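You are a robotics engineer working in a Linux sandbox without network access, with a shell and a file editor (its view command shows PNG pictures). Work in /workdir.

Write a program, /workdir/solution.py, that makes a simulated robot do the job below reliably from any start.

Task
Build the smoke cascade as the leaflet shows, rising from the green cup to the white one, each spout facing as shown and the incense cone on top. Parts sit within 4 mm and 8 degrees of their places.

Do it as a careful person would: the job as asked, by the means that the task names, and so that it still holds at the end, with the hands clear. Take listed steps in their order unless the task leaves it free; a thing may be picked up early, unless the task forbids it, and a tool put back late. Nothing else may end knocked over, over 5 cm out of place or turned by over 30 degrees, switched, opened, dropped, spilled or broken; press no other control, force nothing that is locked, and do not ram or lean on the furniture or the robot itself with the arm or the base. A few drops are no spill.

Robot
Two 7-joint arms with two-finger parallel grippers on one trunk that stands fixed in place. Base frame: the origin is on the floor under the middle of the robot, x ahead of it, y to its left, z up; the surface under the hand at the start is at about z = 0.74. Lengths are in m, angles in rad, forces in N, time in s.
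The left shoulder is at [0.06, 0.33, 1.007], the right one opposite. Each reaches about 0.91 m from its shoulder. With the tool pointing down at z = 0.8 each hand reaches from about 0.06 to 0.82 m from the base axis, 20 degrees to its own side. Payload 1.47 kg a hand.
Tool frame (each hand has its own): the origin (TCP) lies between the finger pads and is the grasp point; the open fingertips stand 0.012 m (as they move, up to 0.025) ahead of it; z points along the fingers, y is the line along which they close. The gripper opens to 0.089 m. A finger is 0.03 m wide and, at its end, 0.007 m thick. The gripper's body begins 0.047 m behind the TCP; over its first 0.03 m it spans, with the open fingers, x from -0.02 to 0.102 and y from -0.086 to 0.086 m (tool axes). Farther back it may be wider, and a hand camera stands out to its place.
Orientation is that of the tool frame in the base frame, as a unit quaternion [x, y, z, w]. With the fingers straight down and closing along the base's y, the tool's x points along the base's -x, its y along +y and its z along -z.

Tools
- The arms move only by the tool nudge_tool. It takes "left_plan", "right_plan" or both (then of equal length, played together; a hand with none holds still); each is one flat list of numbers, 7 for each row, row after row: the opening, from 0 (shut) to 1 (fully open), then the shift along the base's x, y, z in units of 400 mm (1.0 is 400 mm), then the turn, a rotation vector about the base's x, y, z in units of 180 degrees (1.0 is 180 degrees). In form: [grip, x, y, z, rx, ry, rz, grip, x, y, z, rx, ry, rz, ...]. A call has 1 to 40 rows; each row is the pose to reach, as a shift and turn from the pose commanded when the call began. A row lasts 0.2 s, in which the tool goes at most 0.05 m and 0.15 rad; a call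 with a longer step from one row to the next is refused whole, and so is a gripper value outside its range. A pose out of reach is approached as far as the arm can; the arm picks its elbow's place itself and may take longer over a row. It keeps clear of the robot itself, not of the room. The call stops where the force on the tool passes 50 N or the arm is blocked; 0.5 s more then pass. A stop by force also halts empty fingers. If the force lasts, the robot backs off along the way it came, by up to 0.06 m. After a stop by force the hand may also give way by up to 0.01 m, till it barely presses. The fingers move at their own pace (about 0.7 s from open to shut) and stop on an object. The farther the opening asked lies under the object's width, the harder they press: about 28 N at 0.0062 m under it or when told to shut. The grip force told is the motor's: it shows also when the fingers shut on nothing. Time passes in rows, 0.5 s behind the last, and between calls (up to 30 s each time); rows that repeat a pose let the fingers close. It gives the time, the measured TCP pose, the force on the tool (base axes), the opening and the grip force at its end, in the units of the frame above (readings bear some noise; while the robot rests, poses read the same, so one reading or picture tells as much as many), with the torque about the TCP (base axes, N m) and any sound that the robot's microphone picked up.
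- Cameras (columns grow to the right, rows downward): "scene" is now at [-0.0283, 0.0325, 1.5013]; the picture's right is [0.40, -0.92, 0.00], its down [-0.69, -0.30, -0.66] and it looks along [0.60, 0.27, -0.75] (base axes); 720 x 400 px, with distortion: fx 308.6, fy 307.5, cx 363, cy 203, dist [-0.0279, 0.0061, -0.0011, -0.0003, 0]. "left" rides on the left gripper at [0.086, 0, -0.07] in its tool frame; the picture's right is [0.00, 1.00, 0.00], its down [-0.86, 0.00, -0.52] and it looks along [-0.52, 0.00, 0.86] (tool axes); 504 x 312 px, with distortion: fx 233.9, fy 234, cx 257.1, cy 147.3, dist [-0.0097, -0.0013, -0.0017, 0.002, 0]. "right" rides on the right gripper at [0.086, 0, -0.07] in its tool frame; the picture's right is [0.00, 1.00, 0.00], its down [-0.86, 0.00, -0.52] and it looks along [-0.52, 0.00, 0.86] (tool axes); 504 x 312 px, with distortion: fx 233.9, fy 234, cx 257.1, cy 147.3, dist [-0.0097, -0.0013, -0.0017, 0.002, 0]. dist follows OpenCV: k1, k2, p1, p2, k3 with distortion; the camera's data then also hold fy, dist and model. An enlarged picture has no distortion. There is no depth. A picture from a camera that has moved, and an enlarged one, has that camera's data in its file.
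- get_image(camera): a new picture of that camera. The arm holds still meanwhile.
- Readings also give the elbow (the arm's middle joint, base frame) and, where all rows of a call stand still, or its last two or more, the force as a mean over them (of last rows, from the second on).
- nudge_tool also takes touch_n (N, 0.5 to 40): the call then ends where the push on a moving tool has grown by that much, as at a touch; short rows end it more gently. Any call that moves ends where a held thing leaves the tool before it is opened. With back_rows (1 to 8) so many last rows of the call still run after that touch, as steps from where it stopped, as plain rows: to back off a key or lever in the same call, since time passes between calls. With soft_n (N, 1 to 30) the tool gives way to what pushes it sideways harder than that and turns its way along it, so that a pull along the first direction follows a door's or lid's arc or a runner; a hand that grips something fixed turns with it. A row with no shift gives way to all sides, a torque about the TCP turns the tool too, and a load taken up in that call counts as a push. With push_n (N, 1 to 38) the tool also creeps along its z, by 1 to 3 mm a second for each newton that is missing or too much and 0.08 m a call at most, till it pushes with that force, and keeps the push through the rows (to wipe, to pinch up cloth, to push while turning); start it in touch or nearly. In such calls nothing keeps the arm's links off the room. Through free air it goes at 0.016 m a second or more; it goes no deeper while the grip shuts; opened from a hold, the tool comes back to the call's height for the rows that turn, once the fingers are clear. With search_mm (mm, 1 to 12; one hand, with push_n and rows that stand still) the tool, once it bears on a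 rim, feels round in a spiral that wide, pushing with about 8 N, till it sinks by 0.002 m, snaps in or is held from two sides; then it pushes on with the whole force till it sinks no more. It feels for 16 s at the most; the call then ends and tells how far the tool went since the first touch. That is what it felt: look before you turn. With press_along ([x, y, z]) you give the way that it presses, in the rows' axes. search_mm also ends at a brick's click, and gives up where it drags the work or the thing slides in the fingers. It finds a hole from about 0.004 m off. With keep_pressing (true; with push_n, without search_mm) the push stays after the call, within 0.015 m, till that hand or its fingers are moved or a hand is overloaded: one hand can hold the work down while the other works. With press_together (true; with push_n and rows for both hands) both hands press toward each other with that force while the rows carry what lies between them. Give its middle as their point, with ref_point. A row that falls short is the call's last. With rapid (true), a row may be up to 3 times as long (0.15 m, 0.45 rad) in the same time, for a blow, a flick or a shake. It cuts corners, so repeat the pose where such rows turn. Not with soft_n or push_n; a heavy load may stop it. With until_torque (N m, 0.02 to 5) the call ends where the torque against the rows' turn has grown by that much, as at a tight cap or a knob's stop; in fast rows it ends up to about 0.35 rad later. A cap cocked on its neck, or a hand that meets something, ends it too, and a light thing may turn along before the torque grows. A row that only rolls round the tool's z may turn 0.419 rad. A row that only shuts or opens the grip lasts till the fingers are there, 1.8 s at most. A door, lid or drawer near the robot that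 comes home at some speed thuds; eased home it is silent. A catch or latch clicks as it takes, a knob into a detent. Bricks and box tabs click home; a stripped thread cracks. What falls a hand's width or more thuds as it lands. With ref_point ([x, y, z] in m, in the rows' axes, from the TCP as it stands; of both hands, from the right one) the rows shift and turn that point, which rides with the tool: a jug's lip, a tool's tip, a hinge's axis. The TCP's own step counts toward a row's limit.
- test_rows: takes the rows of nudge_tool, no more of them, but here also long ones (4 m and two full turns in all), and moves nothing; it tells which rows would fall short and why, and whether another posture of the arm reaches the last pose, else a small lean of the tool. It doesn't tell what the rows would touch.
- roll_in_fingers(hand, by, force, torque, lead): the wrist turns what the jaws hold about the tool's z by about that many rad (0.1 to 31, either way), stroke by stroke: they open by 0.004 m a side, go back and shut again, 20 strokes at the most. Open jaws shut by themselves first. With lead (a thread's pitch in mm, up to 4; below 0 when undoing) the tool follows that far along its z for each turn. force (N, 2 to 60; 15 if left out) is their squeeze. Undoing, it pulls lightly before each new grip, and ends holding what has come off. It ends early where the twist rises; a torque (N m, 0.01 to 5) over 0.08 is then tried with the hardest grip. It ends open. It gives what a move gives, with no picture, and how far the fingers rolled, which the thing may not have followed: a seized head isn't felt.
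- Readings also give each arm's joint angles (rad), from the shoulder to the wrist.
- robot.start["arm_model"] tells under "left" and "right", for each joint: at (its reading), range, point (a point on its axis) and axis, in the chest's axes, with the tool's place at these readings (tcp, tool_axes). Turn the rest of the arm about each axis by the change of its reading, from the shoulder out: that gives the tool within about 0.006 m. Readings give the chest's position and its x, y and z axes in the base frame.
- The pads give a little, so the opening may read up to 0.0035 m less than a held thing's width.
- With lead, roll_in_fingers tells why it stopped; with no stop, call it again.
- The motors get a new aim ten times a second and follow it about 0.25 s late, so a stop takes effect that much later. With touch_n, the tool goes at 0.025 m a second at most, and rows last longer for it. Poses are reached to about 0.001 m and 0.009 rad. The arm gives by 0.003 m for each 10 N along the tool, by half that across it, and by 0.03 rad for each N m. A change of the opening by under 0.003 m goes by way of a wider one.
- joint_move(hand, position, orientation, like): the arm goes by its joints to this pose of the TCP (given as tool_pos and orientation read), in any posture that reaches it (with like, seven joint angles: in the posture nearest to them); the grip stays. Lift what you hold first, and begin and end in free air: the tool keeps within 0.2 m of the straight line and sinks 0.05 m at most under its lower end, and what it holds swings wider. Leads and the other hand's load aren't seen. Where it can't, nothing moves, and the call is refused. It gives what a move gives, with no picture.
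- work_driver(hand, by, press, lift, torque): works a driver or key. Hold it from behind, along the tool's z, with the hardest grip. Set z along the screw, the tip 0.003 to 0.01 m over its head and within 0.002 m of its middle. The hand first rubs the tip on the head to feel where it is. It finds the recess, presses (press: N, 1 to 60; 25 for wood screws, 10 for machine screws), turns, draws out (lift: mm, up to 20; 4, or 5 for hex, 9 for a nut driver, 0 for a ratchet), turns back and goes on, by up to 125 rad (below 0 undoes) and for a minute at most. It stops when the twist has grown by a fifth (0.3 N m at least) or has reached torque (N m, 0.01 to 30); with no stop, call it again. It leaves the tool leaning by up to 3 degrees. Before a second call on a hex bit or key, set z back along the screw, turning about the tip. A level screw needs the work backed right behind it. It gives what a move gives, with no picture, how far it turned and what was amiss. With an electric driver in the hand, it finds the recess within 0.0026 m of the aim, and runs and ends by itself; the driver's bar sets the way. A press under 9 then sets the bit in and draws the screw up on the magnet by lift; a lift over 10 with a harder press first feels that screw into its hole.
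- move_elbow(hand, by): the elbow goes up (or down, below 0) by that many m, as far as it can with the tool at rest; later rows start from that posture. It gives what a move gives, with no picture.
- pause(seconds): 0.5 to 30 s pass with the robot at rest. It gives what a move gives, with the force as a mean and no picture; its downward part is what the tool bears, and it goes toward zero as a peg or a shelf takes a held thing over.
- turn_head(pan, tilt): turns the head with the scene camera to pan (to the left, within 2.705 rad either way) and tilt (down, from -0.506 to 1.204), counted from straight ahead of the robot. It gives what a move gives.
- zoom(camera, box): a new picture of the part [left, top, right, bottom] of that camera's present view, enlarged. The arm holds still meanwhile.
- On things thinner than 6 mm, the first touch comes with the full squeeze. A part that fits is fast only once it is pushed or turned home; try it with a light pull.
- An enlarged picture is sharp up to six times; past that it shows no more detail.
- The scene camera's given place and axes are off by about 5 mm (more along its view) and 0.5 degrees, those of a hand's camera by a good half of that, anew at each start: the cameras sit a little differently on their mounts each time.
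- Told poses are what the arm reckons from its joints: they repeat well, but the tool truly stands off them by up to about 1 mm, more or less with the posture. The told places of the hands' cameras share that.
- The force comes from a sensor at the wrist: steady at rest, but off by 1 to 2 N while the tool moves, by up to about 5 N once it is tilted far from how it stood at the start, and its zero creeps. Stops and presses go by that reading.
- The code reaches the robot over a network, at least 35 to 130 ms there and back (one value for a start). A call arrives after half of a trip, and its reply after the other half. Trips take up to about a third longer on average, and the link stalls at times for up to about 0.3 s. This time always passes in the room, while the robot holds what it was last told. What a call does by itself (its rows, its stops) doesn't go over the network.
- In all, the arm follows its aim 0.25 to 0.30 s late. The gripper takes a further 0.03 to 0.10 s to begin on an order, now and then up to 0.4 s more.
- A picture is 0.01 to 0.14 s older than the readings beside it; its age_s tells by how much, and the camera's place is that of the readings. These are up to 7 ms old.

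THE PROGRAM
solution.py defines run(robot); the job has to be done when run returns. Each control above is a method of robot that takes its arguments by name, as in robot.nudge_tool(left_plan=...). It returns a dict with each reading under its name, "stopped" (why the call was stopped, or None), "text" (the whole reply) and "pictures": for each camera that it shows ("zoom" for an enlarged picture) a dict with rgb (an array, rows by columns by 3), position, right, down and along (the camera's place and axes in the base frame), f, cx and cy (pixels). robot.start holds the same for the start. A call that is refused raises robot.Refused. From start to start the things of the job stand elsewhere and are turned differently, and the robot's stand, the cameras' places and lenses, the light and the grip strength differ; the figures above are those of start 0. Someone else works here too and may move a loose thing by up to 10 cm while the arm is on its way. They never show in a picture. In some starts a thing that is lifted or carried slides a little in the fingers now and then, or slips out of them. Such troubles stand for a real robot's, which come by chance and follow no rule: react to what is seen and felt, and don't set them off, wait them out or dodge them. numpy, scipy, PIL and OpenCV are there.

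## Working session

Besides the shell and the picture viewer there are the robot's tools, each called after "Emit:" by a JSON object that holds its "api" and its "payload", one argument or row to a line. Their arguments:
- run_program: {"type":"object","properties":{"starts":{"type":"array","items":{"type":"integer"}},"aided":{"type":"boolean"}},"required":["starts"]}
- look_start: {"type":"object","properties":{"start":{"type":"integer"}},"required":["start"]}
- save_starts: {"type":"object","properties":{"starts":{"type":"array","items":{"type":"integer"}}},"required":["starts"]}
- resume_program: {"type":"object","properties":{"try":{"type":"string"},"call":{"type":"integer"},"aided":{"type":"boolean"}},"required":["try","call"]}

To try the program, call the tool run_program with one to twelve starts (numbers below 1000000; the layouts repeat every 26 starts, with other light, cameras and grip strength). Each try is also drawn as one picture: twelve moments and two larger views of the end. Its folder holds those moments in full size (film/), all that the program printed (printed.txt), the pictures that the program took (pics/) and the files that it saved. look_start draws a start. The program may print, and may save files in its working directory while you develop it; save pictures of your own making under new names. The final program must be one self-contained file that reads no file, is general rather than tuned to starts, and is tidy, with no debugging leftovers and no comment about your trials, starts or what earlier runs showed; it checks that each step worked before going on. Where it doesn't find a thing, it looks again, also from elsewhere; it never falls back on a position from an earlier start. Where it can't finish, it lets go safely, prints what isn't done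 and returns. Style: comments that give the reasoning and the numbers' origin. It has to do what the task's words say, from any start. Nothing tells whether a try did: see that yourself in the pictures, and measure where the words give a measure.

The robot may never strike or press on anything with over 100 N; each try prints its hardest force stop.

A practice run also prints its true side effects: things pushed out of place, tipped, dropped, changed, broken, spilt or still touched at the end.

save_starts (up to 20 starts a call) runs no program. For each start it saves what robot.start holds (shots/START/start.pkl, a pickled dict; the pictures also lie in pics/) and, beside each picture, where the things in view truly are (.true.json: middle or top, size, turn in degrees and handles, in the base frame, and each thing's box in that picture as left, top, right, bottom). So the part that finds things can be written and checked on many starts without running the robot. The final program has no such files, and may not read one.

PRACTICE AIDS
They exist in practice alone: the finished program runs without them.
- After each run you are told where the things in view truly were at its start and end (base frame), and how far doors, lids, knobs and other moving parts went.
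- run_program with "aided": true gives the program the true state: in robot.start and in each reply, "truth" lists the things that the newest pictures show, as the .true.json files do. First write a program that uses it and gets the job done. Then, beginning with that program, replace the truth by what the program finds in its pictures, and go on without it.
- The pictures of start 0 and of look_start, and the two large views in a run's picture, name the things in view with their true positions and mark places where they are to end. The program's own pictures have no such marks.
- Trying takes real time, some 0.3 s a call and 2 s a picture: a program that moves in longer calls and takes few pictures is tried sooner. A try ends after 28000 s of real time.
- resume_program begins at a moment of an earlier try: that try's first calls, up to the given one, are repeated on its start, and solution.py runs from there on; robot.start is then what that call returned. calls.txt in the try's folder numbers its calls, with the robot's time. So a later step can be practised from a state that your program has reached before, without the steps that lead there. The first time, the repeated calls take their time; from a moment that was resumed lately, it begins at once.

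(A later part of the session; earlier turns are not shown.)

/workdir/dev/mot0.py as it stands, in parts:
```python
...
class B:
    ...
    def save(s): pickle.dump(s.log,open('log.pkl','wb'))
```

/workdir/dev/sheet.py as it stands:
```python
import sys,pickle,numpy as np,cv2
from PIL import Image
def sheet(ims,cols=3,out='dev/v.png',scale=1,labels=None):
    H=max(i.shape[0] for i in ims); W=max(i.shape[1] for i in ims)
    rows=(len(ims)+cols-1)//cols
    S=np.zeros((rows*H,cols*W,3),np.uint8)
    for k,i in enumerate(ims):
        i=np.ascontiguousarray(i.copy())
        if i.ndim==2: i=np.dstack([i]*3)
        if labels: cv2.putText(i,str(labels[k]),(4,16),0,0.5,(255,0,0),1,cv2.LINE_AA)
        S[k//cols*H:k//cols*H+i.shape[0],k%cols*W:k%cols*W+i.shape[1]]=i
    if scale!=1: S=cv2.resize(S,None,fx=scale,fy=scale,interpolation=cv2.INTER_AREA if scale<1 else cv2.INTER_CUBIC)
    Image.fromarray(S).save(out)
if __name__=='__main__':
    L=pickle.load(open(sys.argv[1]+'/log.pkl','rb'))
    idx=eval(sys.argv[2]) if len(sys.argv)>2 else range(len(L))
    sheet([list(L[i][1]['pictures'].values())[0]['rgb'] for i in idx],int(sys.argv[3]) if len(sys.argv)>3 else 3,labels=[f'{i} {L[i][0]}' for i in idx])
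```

```bash
cd /workdir; grep -v "^left_\|^right_\|^time" runs/010_start1/printed.txt | sed 's/kin \[.*//' | cut -c1-420; python3 dev/sheet.py runs/010_start1 "range(len(L))" 4; python3 -c "
from PIL import Image
i=Image.open('dev/v.png'); i.resize((i.width*3//4,i.height*3//4)).save('dev/v.png')"
```

```text
go left [0.689  0.2205 0.8056] err [ 0.1  0.2 24.4] [ 0.5 -0.2  0.3] stopped in row 1 (left hand): the force on the tool changed by as much as was asked; the commanded pose now lies on the row's line, as far along as the tool got F [0.3, -0.5, 0.8] w 0.0269 0.0 t 11.3 
go left [0.6891 0.2207 0.83  ] err [ 1.5 -0.8  4.1] [ 0.   0.  -0.5] None F [-0.2, 0.0, 5.4] w 0.0036 0.9 t 12.7 
go left [0.689  0.2205 0.8356] err [-0.7  1.  -1.1] [-0.1 -0.2  0.1] None F [0.2, 0.0, 4.0] w 0.0036 0.6 t 13.5 
go left [0.689  0.2205 0.9456] err [-0.7 -0.9 -2.5] [-0.5  0.2  0. ] None F [0.0, 0.0, 0.1] w 0.0036 0.0 t 14.9 
go left [0.49   0.0963 0.8306] err [-0.2 -0.8 -0.1] [0.1 0.4 0.1] None F [-0.2, 0.2, 0.0] w 0.0036 0.1 t 19.6 
go left [0.49   0.0963 0.7956] err [0.6 0.2 0.5] [ 0.1 -0.1  0.1] None F [-0.2, 0.0, 0.3] w 0.0036 0.1 t 23.9 
depth 29.478120870983894 [0.0, 0.1, 0.2]
go left [0.49   0.0963 0.7956] err [-0.7  0.4 -0.9] [ 0.1 -0.1 -0.4] None F [-0.1, -0.1, 0.1] w 0.0036 0.1 t 25.7 
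depth 30.87812087098396 [0.0, 0.0, 0.1]
go left [0.49   0.0963 0.7956] err [1.1 0.2 0.7] [-0.4 -0.2  0.1] None F [-0.2, 0.1, 0.2] w 0.0036 0.0 t 27.6 
depth 29.278120870983916 [-0.1, 0.2, 0.0]
go left [0.4911 0.0965 0.7963] err [-0.1 -0.1 -0.1] [0. 0. 0.] None F [-0.2, 0.1, 0.1] w 0.0264 0.1 t 30.0 
go left [0.49   0.0963 0.8556] err [-0.9 -0.1 -0.3] [0.2 0.3 0.1] None F [-0.3, 0.2, -0.2] w 0.0264 0.0 t 31.8 
[{'name': 'black basin', 'centre': [0.533, 0.076, 0.753], 'size': [0.174, 0.171, 0.026], 'yaw': 177.0, 'tilt': 0, 'foot_top_z': [0.74, 0.766]}, {'name': 'shortest stem', 'centre': [0.689, 0.221, 0.773], 'size': [0.012, 0.012, 0.05], 'yaw': -84.0, 'tilt': 0, 'foot_top_z': [0.748, 0.798]}, {'name': 'short stem', 'centre': [0.68, 0.312, 0.785], 'size': [0.012, 0.012, 0.074], 'yaw': -84.0, 'tilt': 0, 'foot_top_z': [0.748
go left [0.6798 0.3121 0.8296] err [ 1.7 -0.3  7.4] [-0.4 -0.4 -0.1] stopped in row 2 (left hand): the force on the tool changed by as much as was asked; the commanded pose now lies on the row's line, as far along as the tool got F [0.0, 0.1, 1.0] w 0.0264 0.7 t 39.6 
go left [0.6815 0.3118 0.837 ] err [0.  0.2 0.7] [-0.1 -0.  -0. ] None F [-0.2, 0.0, 1.9] w 0.012 21.7 t 40.9 
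go left [0.6798 0.3121 0.8596] err [-0.4 -0.6 -1.2] [ 0.2  0.4 -0.1] None F [0.0, 0.1, -0.2] w 0.012 22.0 t 42.2 
go left [0.5354 0.0937 0.8546] err [-0.1  0.1  0.5] [-0.2  0.1  0. ] None F [-0.3, -0.3, 0.3] w 0.012 21.9 t 48.3 
go left [0.5354 0.0937 0.8196] err [ 0.9 -0.2 35.5] [-0.2  0.1  0.2] stopped in row 3 (left hand): the force on the tool changed by as much as was asked; the commanded pose now lies on the row's line, as far along as the tool got F [0.1, -0.3, 0.2] w 0.012 22.2 t 49.6 
depth -5.521879129016027 [0.1, -0.1, 0.1]
go left [0.5354 0.0937 0.8196] err [ 0.3 -0.6 19.6] [-0.2  0.1  0.2] stopped in row 11 (left hand): the force on the tool changed by as much as was asked; the commanded pose now lies on the row's line, as far along as the tool got F [0.1, 0.2, 0.8] w 0.012 21.9 t 53.4 
depth 10.378120870983999 [-0.1, -1.2, 0.1]
go left [0.5354 0.0937 0.8196] err [ 0.4 -0.5 19.7] [-0.2  0.   0.2] stopped in row 3 (left hand): the force on the tool changed by as much as was asked; the commanded pose now lies on the row's line, as far along as the tool got F [0.1, -0.1, 0.6] w 0.012 22.0 t 55.6 
depth 10.278120870983898 [0.1, 0.2, 0.5]
go left [0.5358 0.0932 0.8393] err [-0.1 -0.1  0. ] [0. 0. 0.] None F [0.1, 0.2, 0.1] w 0.0259 0.1 t 58.0 
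go left [0.5354 0.0937 0.8796] err [-0.5  1.  -0.2] [ 0.2 -0.1 -0.4] None F [0.0, 0.3, -0.1] w 0.0259 0.0 t 59.7 
[{'name': 'black basin', 'centre': [0.533, 0.076, 0.753], 'size': [0.174, 0.171, 0.026], 'yaw': 177.0, 'tilt': 0, 'foot_top_z': [0.74, 0.766]}, {'name': 'shortest stem', 'centre': [0.688, 0.221, 0.773], 'size': [0.012, 0.012, 0.05], 'yaw': -84.0, 'tilt': 0, 'foot_top_z': [0.748, 0.798]}, {'name': 'short stem', 'centre': [0.534, 0.094, 0.785], 'size': [0.012, 0.012, 0.074], 'yaw': 177.0, 'tilt': 0, 'foot_top_z': [0.74
go right [ 0.4768 -0.3174  0.7786] err [-0.5 -0.4  0.1] [-0.2  0.   0.1] None F [0.0, -0.1, -0.2] w 0.0761 0.0 t 67.3 
go right [ 0.4763 -0.3178  0.7787] err [0.  0.  0.1] [0. 0. 0.] None F [-0.1, -0.1, 0.1] w 0.0552 24.4 t 68.9 
go right [0.49   0.0963 0.8516] err [-0.6 -0.4 -0.5] [ 0.1  0.1 -0.1] None F [0.2, 0.1, -0.9] w 0.0552 23.8 t 76.3 
go right [0.49   0.0963 0.8116] err [ 0.1  0.1 -0.1] [ 0.1  0.1 -0.1] None F [0.1, -0.2, -0.8] w 0.0552 24.1 t 80.9 
depth 25.14152652625745 [0.1, -0.4, -0.9]
go right [0.49   0.0963 0.8116] err [ 0.1  0.1 -0.2] [ 0.1  0.1 -0.1] None F [0.2, -0.3, -0.9] w 0.0552 24.1 t 82.7 
depth 25.24152652625744 [0.1, -0.2, -1.0]
go right [0.49   0.0963 0.8116] err [ 0.  -0.  -0.4] [-0.  -0.4 -0.1] None F [0.0, 0.0, -0.7] w 0.0552 23.8 t 84.5 
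depth 25.44152652625742 [0.0, -0.2, -0.6]
go right [0.49   0.0963 0.8112] err [-0.3  0.3  0. ] [-0.4  0.  -0. ] None F [-1.2, 0.3, 0.0] w 0.0624 0.1 t 87.0 
go right [0.49   0.0963 0.8866] err [ 0.3 -0.   0.8] [ 0.1 -0.1  0.2] None F [0.2, -0.2, -0.2] w 0.0624 0.1 t 89.2 
[{'name': 'black basin', 'centre': [0.534, 0.076, 0.753], 'size': [0.174, 0.171, 0.026], 'yaw': 176.0, 'tilt': 0, 'foot_top_z': [0.74, 0.766]}, {'name': 'green spouted cup', 'centre': [0.491, 0.1, 0.782], 'size': [0.068, 0.056, 0.032], 'yaw': 88.0, 'tilt': 0, 'foot_top_z': [0.766, 0.798]}]
```

View /workdir/dev/v.png

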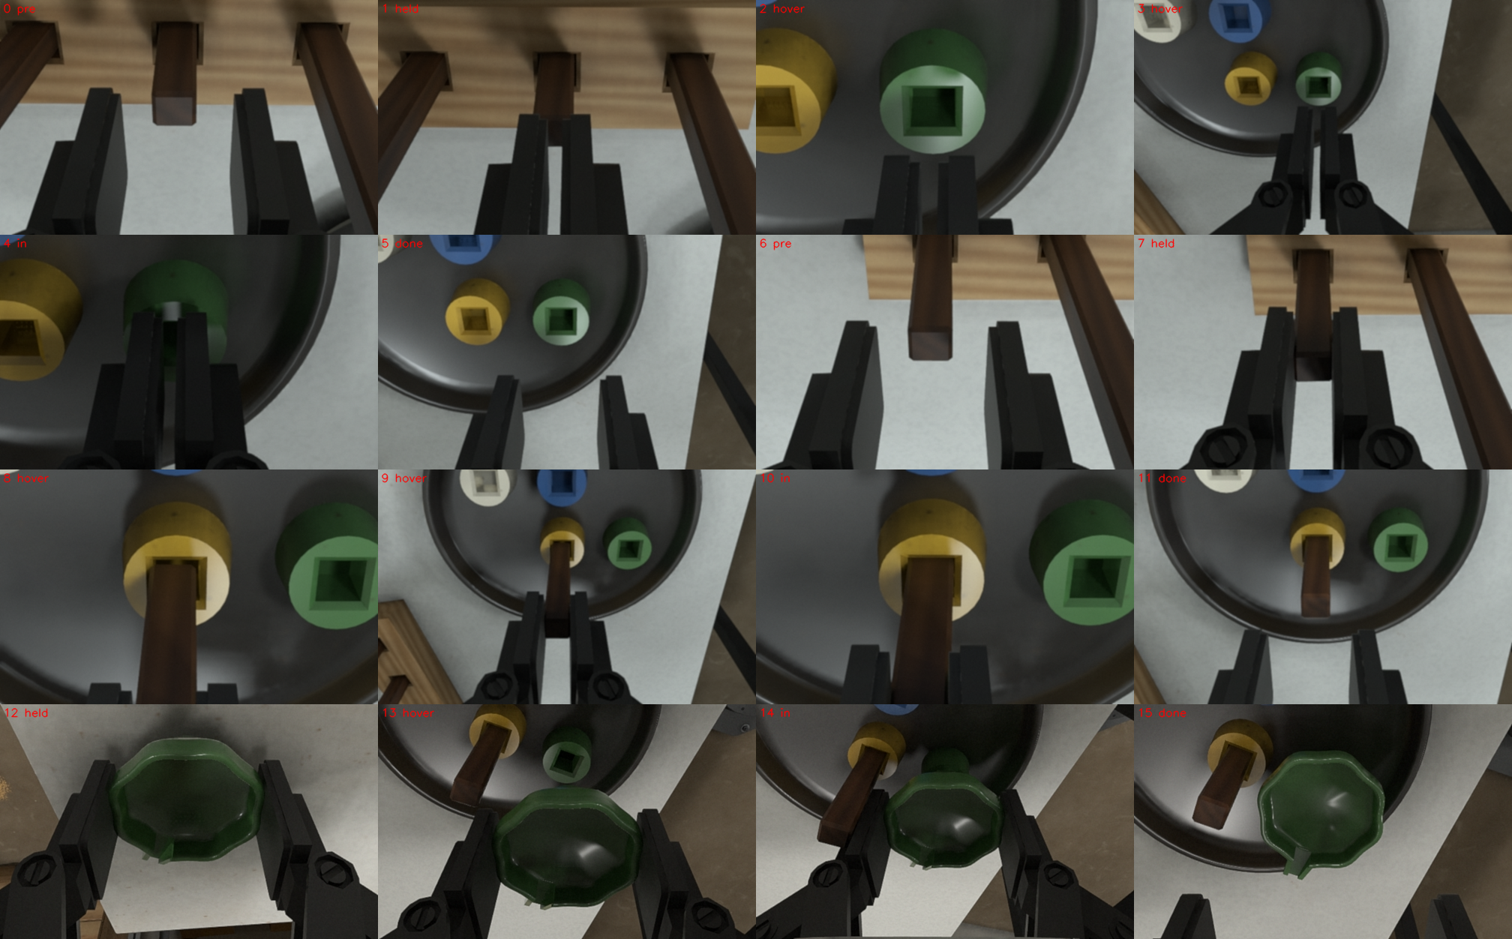

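```bash
cd /workdir; ls; ls dev runs; wc -l dev/*.py; cat dev/geo.py
```

```text
dev
pics
runs
shots
solution.py
start0
dev:
all0.png
all1.png
all2.png
base.py
basin_fit.pkl
fit_basin.py
fit_fing.py
fit_parts.py
fit_parts2.py
fitlib.py
geo.py
mot0.py
sheet.py
v.png
v2.png

runs:
002_start1
004_start1
005_start1
006_start1
007_start1
008_start1
009_start1
010_start1
   41 dev/base.py
   26 dev/fit_basin.py
   27 dev/fit_fing.py
   38 dev/fit_parts.py
   32 dev/fit_parts2.py
  110 dev/fitlib.py
  169 dev/geo.py
   44 dev/mot0.py
   17 dev/sheet.py
  504 total
import itertools
import re

import cv2
import numpy as np
from scipy.spatial.transform import Rotation

MM = 0.001
DEG = np.pi / 180
UP = np.array([0.0, 0.0, 1.0])


# ---------------------------------------------------------------- poses (4 x 4)

def pose(shift=(0, 0, 0), turn=(0, 0, 0)):
    """A pose from a position and a rotation vector."""
    T = np.eye(4)
    T[:3, :3] = cv2.Rodrigues(np.array(turn, float))[0]
    T[:3, 3] = shift
    return T


def upright(x, y, z, yaw=0.0):
    return pose((x, y, z), (0, 0, yaw))


def inv(T):
    I = np.eye(4)
    I[:3, :3] = T[:3, :3].T
    I[:3, 3] = -T[:3, :3].T @ T[:3, 3]
    return I


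def apply(T, points):
    return np.asarray(points) @ T[:3, :3].T + T[:3, 3]


def shifted(T, by):
    T = T.copy()
    T[:3, 3] += by
    return T


def turned(T, turn, about):
    """T turned by a rotation vector about a point, both in the base frame."""
    return pose(about, turn) @ pose(-np.asarray(about)) @ T


def turn_between(A, B):
    """The rotation vector, in base axes, that takes A's orientation to B's."""
    return Rotation.from_matrix(B[:3, :3] @ A[:3, :3].T).as_rotvec()


def swing(a, b):
    """The shortest rotation vector that takes direction a to direction b."""
    axis = np.cross(a, b)
    return unit(axis) * np.arctan2(norm(axis), np.dot(a, b))


def yaw_of(T):
    return np.arctan2(T[1, 0] - T[0, 1], T[0, 0] + T[1, 1])


def lean_of(T):
    return np.arccos(np.clip(T[2, 2], -1, 1))


def wrap(angle, period=2 * np.pi):
    return (angle + period / 2) % period - period / 2


def norm(v):
    return np.linalg.norm(v, axis=-1)


def unit(v):
    return v / np.maximum(norm(v), 1e-12)[..., None]


def grid(*axes):
    return np.stack(np.meshgrid(*axes, indexing="ij"), -1).reshape(-1, len(axes))


# ---------------------------------------------------------------- meshes

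class Mesh:
    """Skins stretched over stacks of rings (given in mm), and lines drawn on them."""

    def __init__(self, stacks, lines=(), sharp=60):
        vertices, faces, count = [], [], 0
        for stack in stacks:
            stack = np.array(stack, float)
            index = count + np.arange(stack[..., 0].size).reshape(stack.shape[:2])
            a, b = index[:-1], np.roll(index, -1, 1)[:-1]
            d, c = index[1:], np.roll(index, -1, 1)[1:]
            faces += [np.stack(t, -1).reshape(-1, 3) for t in ((a, b, c), (a, c, d))]
            vertices.append(stack.reshape(-1, 3))
            count += index.size
        lines = np.array(lines, float).reshape(-1, 3)
        self.V = np.vstack(vertices + [lines]) * MM
        self.F = np.vstack(faces)
        self.lines = count + np.arange(len(lines)).reshape(-1, 2)
        corners = self.V[self.F]
        cross = np.cross(corners[:, 1] - corners[:, 0], corners[:, 2] - corners[:, 0])
        self.area = norm(cross) / 2
        self.normal = cross / np.maximum(2 * self.area, 1e-30)[:, None]
        self.centre = corners.mean(1)
        # After sorting, the two faces that share an edge follow each other.
        ends = np.sort(self.F[:, [0, 1, 1, 2, 2, 0]].reshape(-1, 2), 1)
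        order = np.lexsort(ends.T)
        pair = np.flatnonzero((ends[order[1:]] == ends[order[:-1]]).all(1))
        self.edges = ends[order[pair]]
        self.sides = np.stack([order[pair] // 3, order[pair + 1] // 3], 1)
        self.crease = self.normal[self.sides].prod(1).sum(1) < np.cos(sharp * DEG)

    def hides(self, eye, points):
        """Which of the points this mesh covers as seen from eye (all in its own frame)."""
        front = ((eye - self.centre) * self.normal).sum(1) > 0
        a, b, c = (self.V[self.F[front, k]] - eye for k in range(3))
        rays = points - eye
        hit = np.ones((len(rays), len(a)), bool)
        for p, q in ((a, b), (b, c), (c, a)):
            hit &= rays @ np.cross(p, q).T <= 0
        ray, face = np.nonzero(hit)
        normal = self.normal[front][face]
        share = (normal * a[face]).sum(1) / ((normal * rays[ray]).sum(1) - 1e-15)
        hidden = np.zeros(len(rays), bool)
        hidden[ray[(share > 0) & ((1 - share) * norm(rays[ray]) > 0.4 * MM)]] = True
        return hidden


def circle(radius, z, n=32, x=0.0, y=0.0, lobes=0.0):
    """A ring; lobes is the depth of the eight scallops of a cup's rim, as a share of radius."""
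    a = np.arange(n) * 2 * np.pi / n
    r = max(radius, 0.01) * (1 - lobes * (1 - np.cos(8 * a)) / 2)
    return np.stack([x + r * np.cos(a), y + r * np.sin(a), np.full(n, float(z))], 1)


def square(half, z, n=32, x=0.0, y=0.0):
    ring = circle(1, 0, n)
    return ring / np.abs(ring).max(1, keepdims=True) * half + [x, y, z]


def oblong(a, b, z, cut=0.01, steps=2):
    """A ring of half sides a and b whose corners are cut, or with more steps rounded."""
    t = (np.arange(4)[:, None] + np.linspace(0, 1, steps)).ravel() * np.pi / 2
    sx, sy = np.repeat([1, -1, -1, 1], steps), np.repeat([1, 1, -1, -1], steps)
    return np.stack([sx * (a - cut) + cut * np.cos(t), sy * (b - cut) + cut * np.sin(t),
                     np.full(len(t), float(z))], 1)


def capped(rings):
    def shrunk(ring):
        return ring.mean(0) + (ring - ring.mean(0)) * 1e-3
    rings = [np.array(ring, float) for ring in rings]
    return [shrunk(rings[0])] + rings + [shrunk(rings[-1])]


def block(x0, x1, y0, y1, z0, z1):
    return capped([[(x0, y0, z), (x1, y0, z), (x1, y1, z), (x0, y1, z)] for z in (z0, z1)])


def lathe(profile, n=32):
    return [circle(r, z, n) for r, z in profile]


def loop(points):
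    return [(p, q) for p, q in zip(points, np.roll(points, -1, 0))]
```

```bash
cd /workdir; cat dev/fitlib.py; cat dev/mot0.py
```

```text
# development: fit model dimensions and camera mounts to pictures
import sys,pickle
sys.path.insert(0,'/workdir/dev')
from geo import *
from sheet import sheet
from scipy.optimize import least_squares
np.set_printoptions(precision=3,suppress=True,linewidth=200)
MOUNT=pose((0.086,0,-0.0703))
al=unit(np.array([-0.517,0,0.856])); rt=np.array([0,1.,0]); MOUNT[:3,:3]=np.stack([rt,np.cross(al,rt),al],1)
class V:
    def __init__(s,r,h=None):
        pic=list(r['pictures'].values())[0]; s.r=r; s.rgb=pic['rgb']; s.f=pic['f']; s.c=np.array([pic['cx'],pic['cy']])
        R=np.stack([pic['right'],pic['down'],pic['along']],1); u,_,vt=np.linalg.svd(R)
        s.T=np.eye(4); s.T[:3,:3]=u@vt; s.T[:3,3]=pic['position']; s.told=s.T.copy()
        s.img=cv2.GaussianBlur(s.rgb.astype(np.float32),(0,0),0.7)
    def proj(s,P,T=None):
        q=apply(inv(s.T if T is None else T),P); return q[...,:2]/q[...,2:]*s.f+s.c
def load(run): return pickle.load(open(f'/workdir/runs/{run}/log.pkl','rb'))
def outline(m,T,v,spacing=3,occ=(),sil=False):
    eye=apply(inv(T),v.T[:3,3])
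    front=(((eye-m.centre)*m.normal).sum(1)>0)[m.sides]
    E=np.vstack([m.edges[(front[:,0]!=front[:,1])|(m.crease&front.any(1)&(not sil))],m.lines])
    L=norm(np.diff(v.proj(apply(T,m.V[E])),axis=1)[:,0]); L=np.minimum(L,2000); cum=np.cumsum(L)
    s=np.arange(spacing/2,cum[-1],spacing); k=np.searchsorted(cum,s); t=1-(cum[k]-s)/L[k]
    E=E[k]; P=m.V[E[:,0]]*(1-t[:,None])+m.V[E[:,1]]*t[:,None]
    uv=v.proj(apply(T,P)); H,W=v.rgb.shape[:2]
    ok=(uv>3).all(1)&(uv<[W-4,H-4]).all(1)
    E,t,P,uv=E[ok],t[ok],P[ok],uv[ok]
    d=unit(v.proj(apply(T,m.V[E[:,1]]))-v.proj(apply(T,m.V[E[:,0]]))); n=np.stack([d[:,1],-d[:,0]],1)
    ok=~m.hides(eye,P)
    for mo,To in occ: ok&=~mo.hides(apply(inv(To),v.T[:3,3]),apply(inv(To)@T,P))
    return E[ok],t[ok],uv[ok],n[ok]
def measure(v,uv,n,L):
    s=np.arange(-L-1,L+1.01,0.5); tg=np.stack([-n[:,1],n[:,0]],1)
    prof=0
    for k in(-1.5,0,1.5):
        q=(uv[:,None]+n[:,None]*s[None,:,None]+tg[:,None]*k).astype(np.float32)
        prof=prof+cv2.remap(v.img,q[...,0],q[...,1],cv2.INTER_CUBIC,borderMode=cv2.BORDER_REPLICATE)/3
    g=norm(prof[:,2:]-prof[:,:-2])/np.sqrt(3); s=s[1:-1]
    pk=(g[:,1:-1]>=g[:,2:])&(g[:,1:-1]>g[:,:-2])
    sc=np.where(pk,np.minimum(g[:,1:-1],10)*np.exp(-0.5*(s[1:-1]/(0.8*L))**2),0)
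    j=sc.argmax(1)+1; i=np.arange(len(uv))
    a,b,c=g[i,j-1],g[i,j],g[i,j+1]
    off=s[j]+0.5*np.clip(0.5*(a-c)/(a-2*b+c-1e-9),-1,1)
    w=np.where(sc.max(1)>0,b*b/(b*b+9),0)*(b>1.5)
    return uv+n*off[:,None],w
def draw(v,items,k=2,gamma=0.8):
    im=cv2.resize((255*(v.rgb/255.)**gamma).astype(np.uint8),None,fx=k,fy=k,interpolation=cv2.INTER_CUBIC)
    for m,T in items:
        for p in outline(m,T,v,3,[o for o in items if o[0] is not m])[2]:
            cv2.circle(im,tuple(np.round(((p+0.5)*k-0.5)*16).astype(int)),12,(255,0,0),-1,cv2.LINE_AA,4)
    return im
def fit(views,build,P,Ls=(12,8,5,3,2,2),sil=False,occ=None,verbose=True,keep=None):
    """P: name -> [value, prior sigma]; build(p)-> (per view: camera pose, list of (mesh,T))"""
    names=[k for k in P if P[k][1]>0]; x0=np.array([P[k][0] for k in names],float); sg=np.array([P[k][1] for k in names],float); x=x0.copy()
    def par(x): return {**{k:P[k][0] for k in P},**dict(zip(names,x))}
    for L in Ls:
        C=[]
        for i,(v,(Tc,items)) in enumerate(zip(views,build(par(x)))):
            v.T=Tc
            for j,(m,T) in enumerate(items):
                E,t,uv,n=outline(m,T,v,3,[o for o in items if o[0] is not m]+(occ(v) if occ else []),sil)
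                if keep:
                    k=keep(v,m,E,t,uv,n); E,t,uv,n=E[k],t[k],uv[k],n[k]
                if len(E): C.append((i,j,E,t,n,*measure(v,uv,n,L)))
        def res(x):
            B=build(par(x)); out=[]
            for i,j,E,t,n,q,w in C:
                m,T=B[i][1][j]
                out.append(((views[i].proj(apply(T,m.V[E[:,0]]*(1-t[:,None])+m.V[E[:,1]]*t[:,None]),B[i][0])-q)*n).sum(1))
            return np.concatenate(out)
        w0=np.concatenate([c[-1] for c in C])
        r0=res(x); J=np.stack([(res(x+np.eye(len(x))[k]*0.01)-r0)/0.01 for k in range(len(x))],1); dx=np.zeros(len(x))
        for it in range(8):
            r=r0+J@dx; w=w0/(1+(r/(0.25*L))**2)**(1 if it else 0)/0.25
            A=J.T@(J*w[:,None])+np.diag(1/sg**2); dx=dx-np.linalg.solve(A,J.T@(w*r)+(x+dx-x0)/sg**2)
        x=x+dx
    r=res(x); 
    if verbose:
        print('n',len(r),'median |r|',np.median(np.abs(r[w0>0.3])),'inliers',np.mean((np.abs(r)<1)&(w0>0.3)))
        sd=np.sqrt(np.diag(np.linalg.inv(A)))
        print('  '.join(f'{k}={a:.2f}({b:.2f})' for k,a,b in zip(names,x,sd) if not k.startswith('_')))
    B=build(par(x))
    for v,(Tc,_) in zip(views,B): v.T=Tc
    return par(x),B
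def mount(p,pre='m'): return pose(np.array([p[pre+k] for k in 'xyz'])*MM,np.array([p[pre+'r'+k] for k in 'xyz'])*DEG)
def mountP(pre='m',s=3,a=0.3): return {**{pre+k:[0,s] for k in 'xyz'},**{pre+'r'+k:[0,a] for k in 'xyz'}}
def field(v,blur=1.0):
    gx=cv2.Sobel(v.img,cv2.CV_32F,1,0)/8; gy=cv2.Sobel(v.img,cv2.CV_32F,0,1)/8
    xx,yy,xy=(gx*gx).mean(2),(gy*gy).mean(2),(gx*gy).mean(2)
    e=xx+yy+2.5**2
    return cv2.GaussianBlur(np.dstack([(xx-yy)/e,2*xy/e]),(0,0),blur)
def shift(v,m,T,R=30,sil=False):
    E,t,uv,n=outline(m,T,v,3,sil=sil); F=np.pad(field(v),((R,R),(R,R),(0,0)))
    d=np.stack([n[:,0]**2-n[:,1]**2,2*n[:,0]*n[:,1]],1); S=0
    for (x,y),dd in zip(np.round(uv).astype(int),d): S=S+F[y:y+2*R+1,x:x+2*R+1]@dd
    k=np.unravel_index(S.argmax(),S.shape); return np.array([k[1]-R,k[0]-R]),S.max()/len(uv)
def init(vs,build,P,free,R=30,sil=False):
    p={k:P[k][0] for k in P}; C=[]
    for i,(v,(Tc,items)) in enumerate(zip(vs,build(p))):
        v.T=Tc
        for j,(m,T) in enumerate(items):
            s,sc=shift(v,m,T,R,sil); c=m.V.mean(0); C.append((i,j,c,v.proj(apply(T,c))+s))
    x0=np.array([p[k] for k in free],float)
    def res(x):
        B=build({**p,**dict(zip(free,x))})
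        return np.concatenate([vs[i].proj(apply(B[i][1][j][1],c),B[i][0])-q for i,j,c,q in C]+[(x-x0)/[P[k][1] for k in free]])
    r=least_squares(res,x0,loss='soft_l1',diff_step=None)
    print('init',r.x,np.abs(r.fun).max())
    for k,x in zip(free,r.x): P[k][0]=x
import pickle,time
DOWN=pose(turn=(0,np.pi,0))
MOUNT=pose((0.086,0,-0.0703))
al=unit(np.array([-0.517,0,0.856])); rt=np.array([0,1.,0]); MOUNT[:3,:3]=np.stack([rt,np.cross(al,rt),al],1)
def tool(p,yaw,tilt=0): return pose(p,(0,0,yaw))@pose(turn=(0,-tilt,0))@DOWN
def split(T):
    lean=swing(-UP,T[:3,2]); return lean,yaw_of(pose(turn=-lean)@T@DOWN)
class B:
    def __init__(s,robot):
        s.robot=robot; s.r=robot.start; s.log=[]; s.grip={h:min(1,s.r[h+'_width']/0.0888) for h in('left','right')}
        s.S={'left':np.array([0.06,0.33,1.007]),'right':np.array([0.06,-0.33,1.007])}; s.sg={'left':-1,'right':1}
    def T(s,h):
        T=pose(s.r[h+'_tool_pos']); T[:3,:3]=Rotation.from_quat(s.r[h+'_orientation']).as_matrix(); return T
    def kin(s,h,T):
        z=T[:3,2]; d=T[:3,3]-0.247*z-s.S[h]; u=unit(d-(d@z)*z)
        return 0.649-norm(d-0.076*u),np.arctan2(-u@T[:3,1],u@T[:3,0])
    def path(s,h,T,step=0.045,astep=0.14):
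        A=s.T(h); j=s.r[h+'_joint angles'][6]*s.sg[h]; r0=j+wrap(s.kin(h,A)[1]-j); r1=s.kin(h,T)[1]
        az=lambda X:np.arctan2(*(X[:3,3]-s.S[h])[1::-1])
        (l0,y0),(l1,y1)=split(A),split(T); want=az(T)-az(A)-(r1-r0); dy=want+wrap(y1-y0-want)
        n=max(1,int(np.ceil(max(norm(T[:3,3]-A[:3,3])/step,np.hypot(dy,norm(l1-l0))*1.03/astep))))
        return [pose(A[:3,3]+(T[:3,3]-A[:3,3])*t,l0+(l1-l0)*t)@pose(turn=(0,0,y0+dy*t))@DOWN for t in np.arange(1,n+1)/n]
    def rows(s,h,P):
        A=s.T(h); return [float(x) for X in P for x in (s.grip[h],*((X[:3,3]-A[:3,3])/0.4),*(turn_between(A,X)/np.pi))]
    def go(s,h,T=None,grip=None,hold=0,step=0.045,quiet=False,**kw):
        if grip is not None: s.grip[h]=grip
        T=s.T(h) if T is None else T
        P=s.path(h,T,step)+[T]*hold
        for i in range(0,len(P),38):
            s.r=s.robot.nudge_tool(**{h+'_plan':s.rows(h,P[i:i+38])},**kw)
            if s.r['stopped']: break
        M=s.T(h); e=(M[:3,3]-T[:3,3])*1000
        if not quiet or s.r['stopped'] or norm(e)>2: print('go',h,np.round(T[:3,3],4),'err',np.round(e,1),np.round(turn_between(T,M)/DEG,1),s.r['stopped'],'F',s.r[h+'_wrist_force'],'w',s.r[h+'_width'],s.r[h+'_gripper_force'],'t',s.r['time'],'kin',np.round(s.kin(h,T),3),s.r[h+'_joint angles'],[l for l in s.r['text'].split('\n') if 'sound' in l or 'hear' in l])
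        return s.r
    def view_pose(s,target,dist,yaw,tilt,dv=0):
        T=tool((0,0,0),yaw,tilt); return shifted(T,np.array(target)-apply(T@MOUNT,(0,dv*dist,dist)))
    def zoom_at(s,h,P,radius,tag=None):
        c=s.robot.start['pictures'][h]; H,W=c['rgb'].shape[:2]; q=apply(inv(s.T(h)@MOUNT),P)
        k=np.clip(H/2/(c['f']*radius/q[2]),1,6); w,hh=W/2/k,H/2/k
        u=np.clip(q[0]/q[2]*c['f']+c['cx'],w,W-w); v=np.clip(q[1]/q[2]*c['f']+c['cy'],hh,H-hh)
        return s.zoom(h,[u-w,v-hh,u+w,v+hh],tag)
    def zoom(s,h,box,tag=None):
        r=s.robot.zoom(camera=h,box=[float(b) for b in box]); r['hand']=h; r['state']=s.r; s.log.append((tag,r)); return r
    def save(s): pickle.dump(s.log,open('log.pkl','wb'))
```

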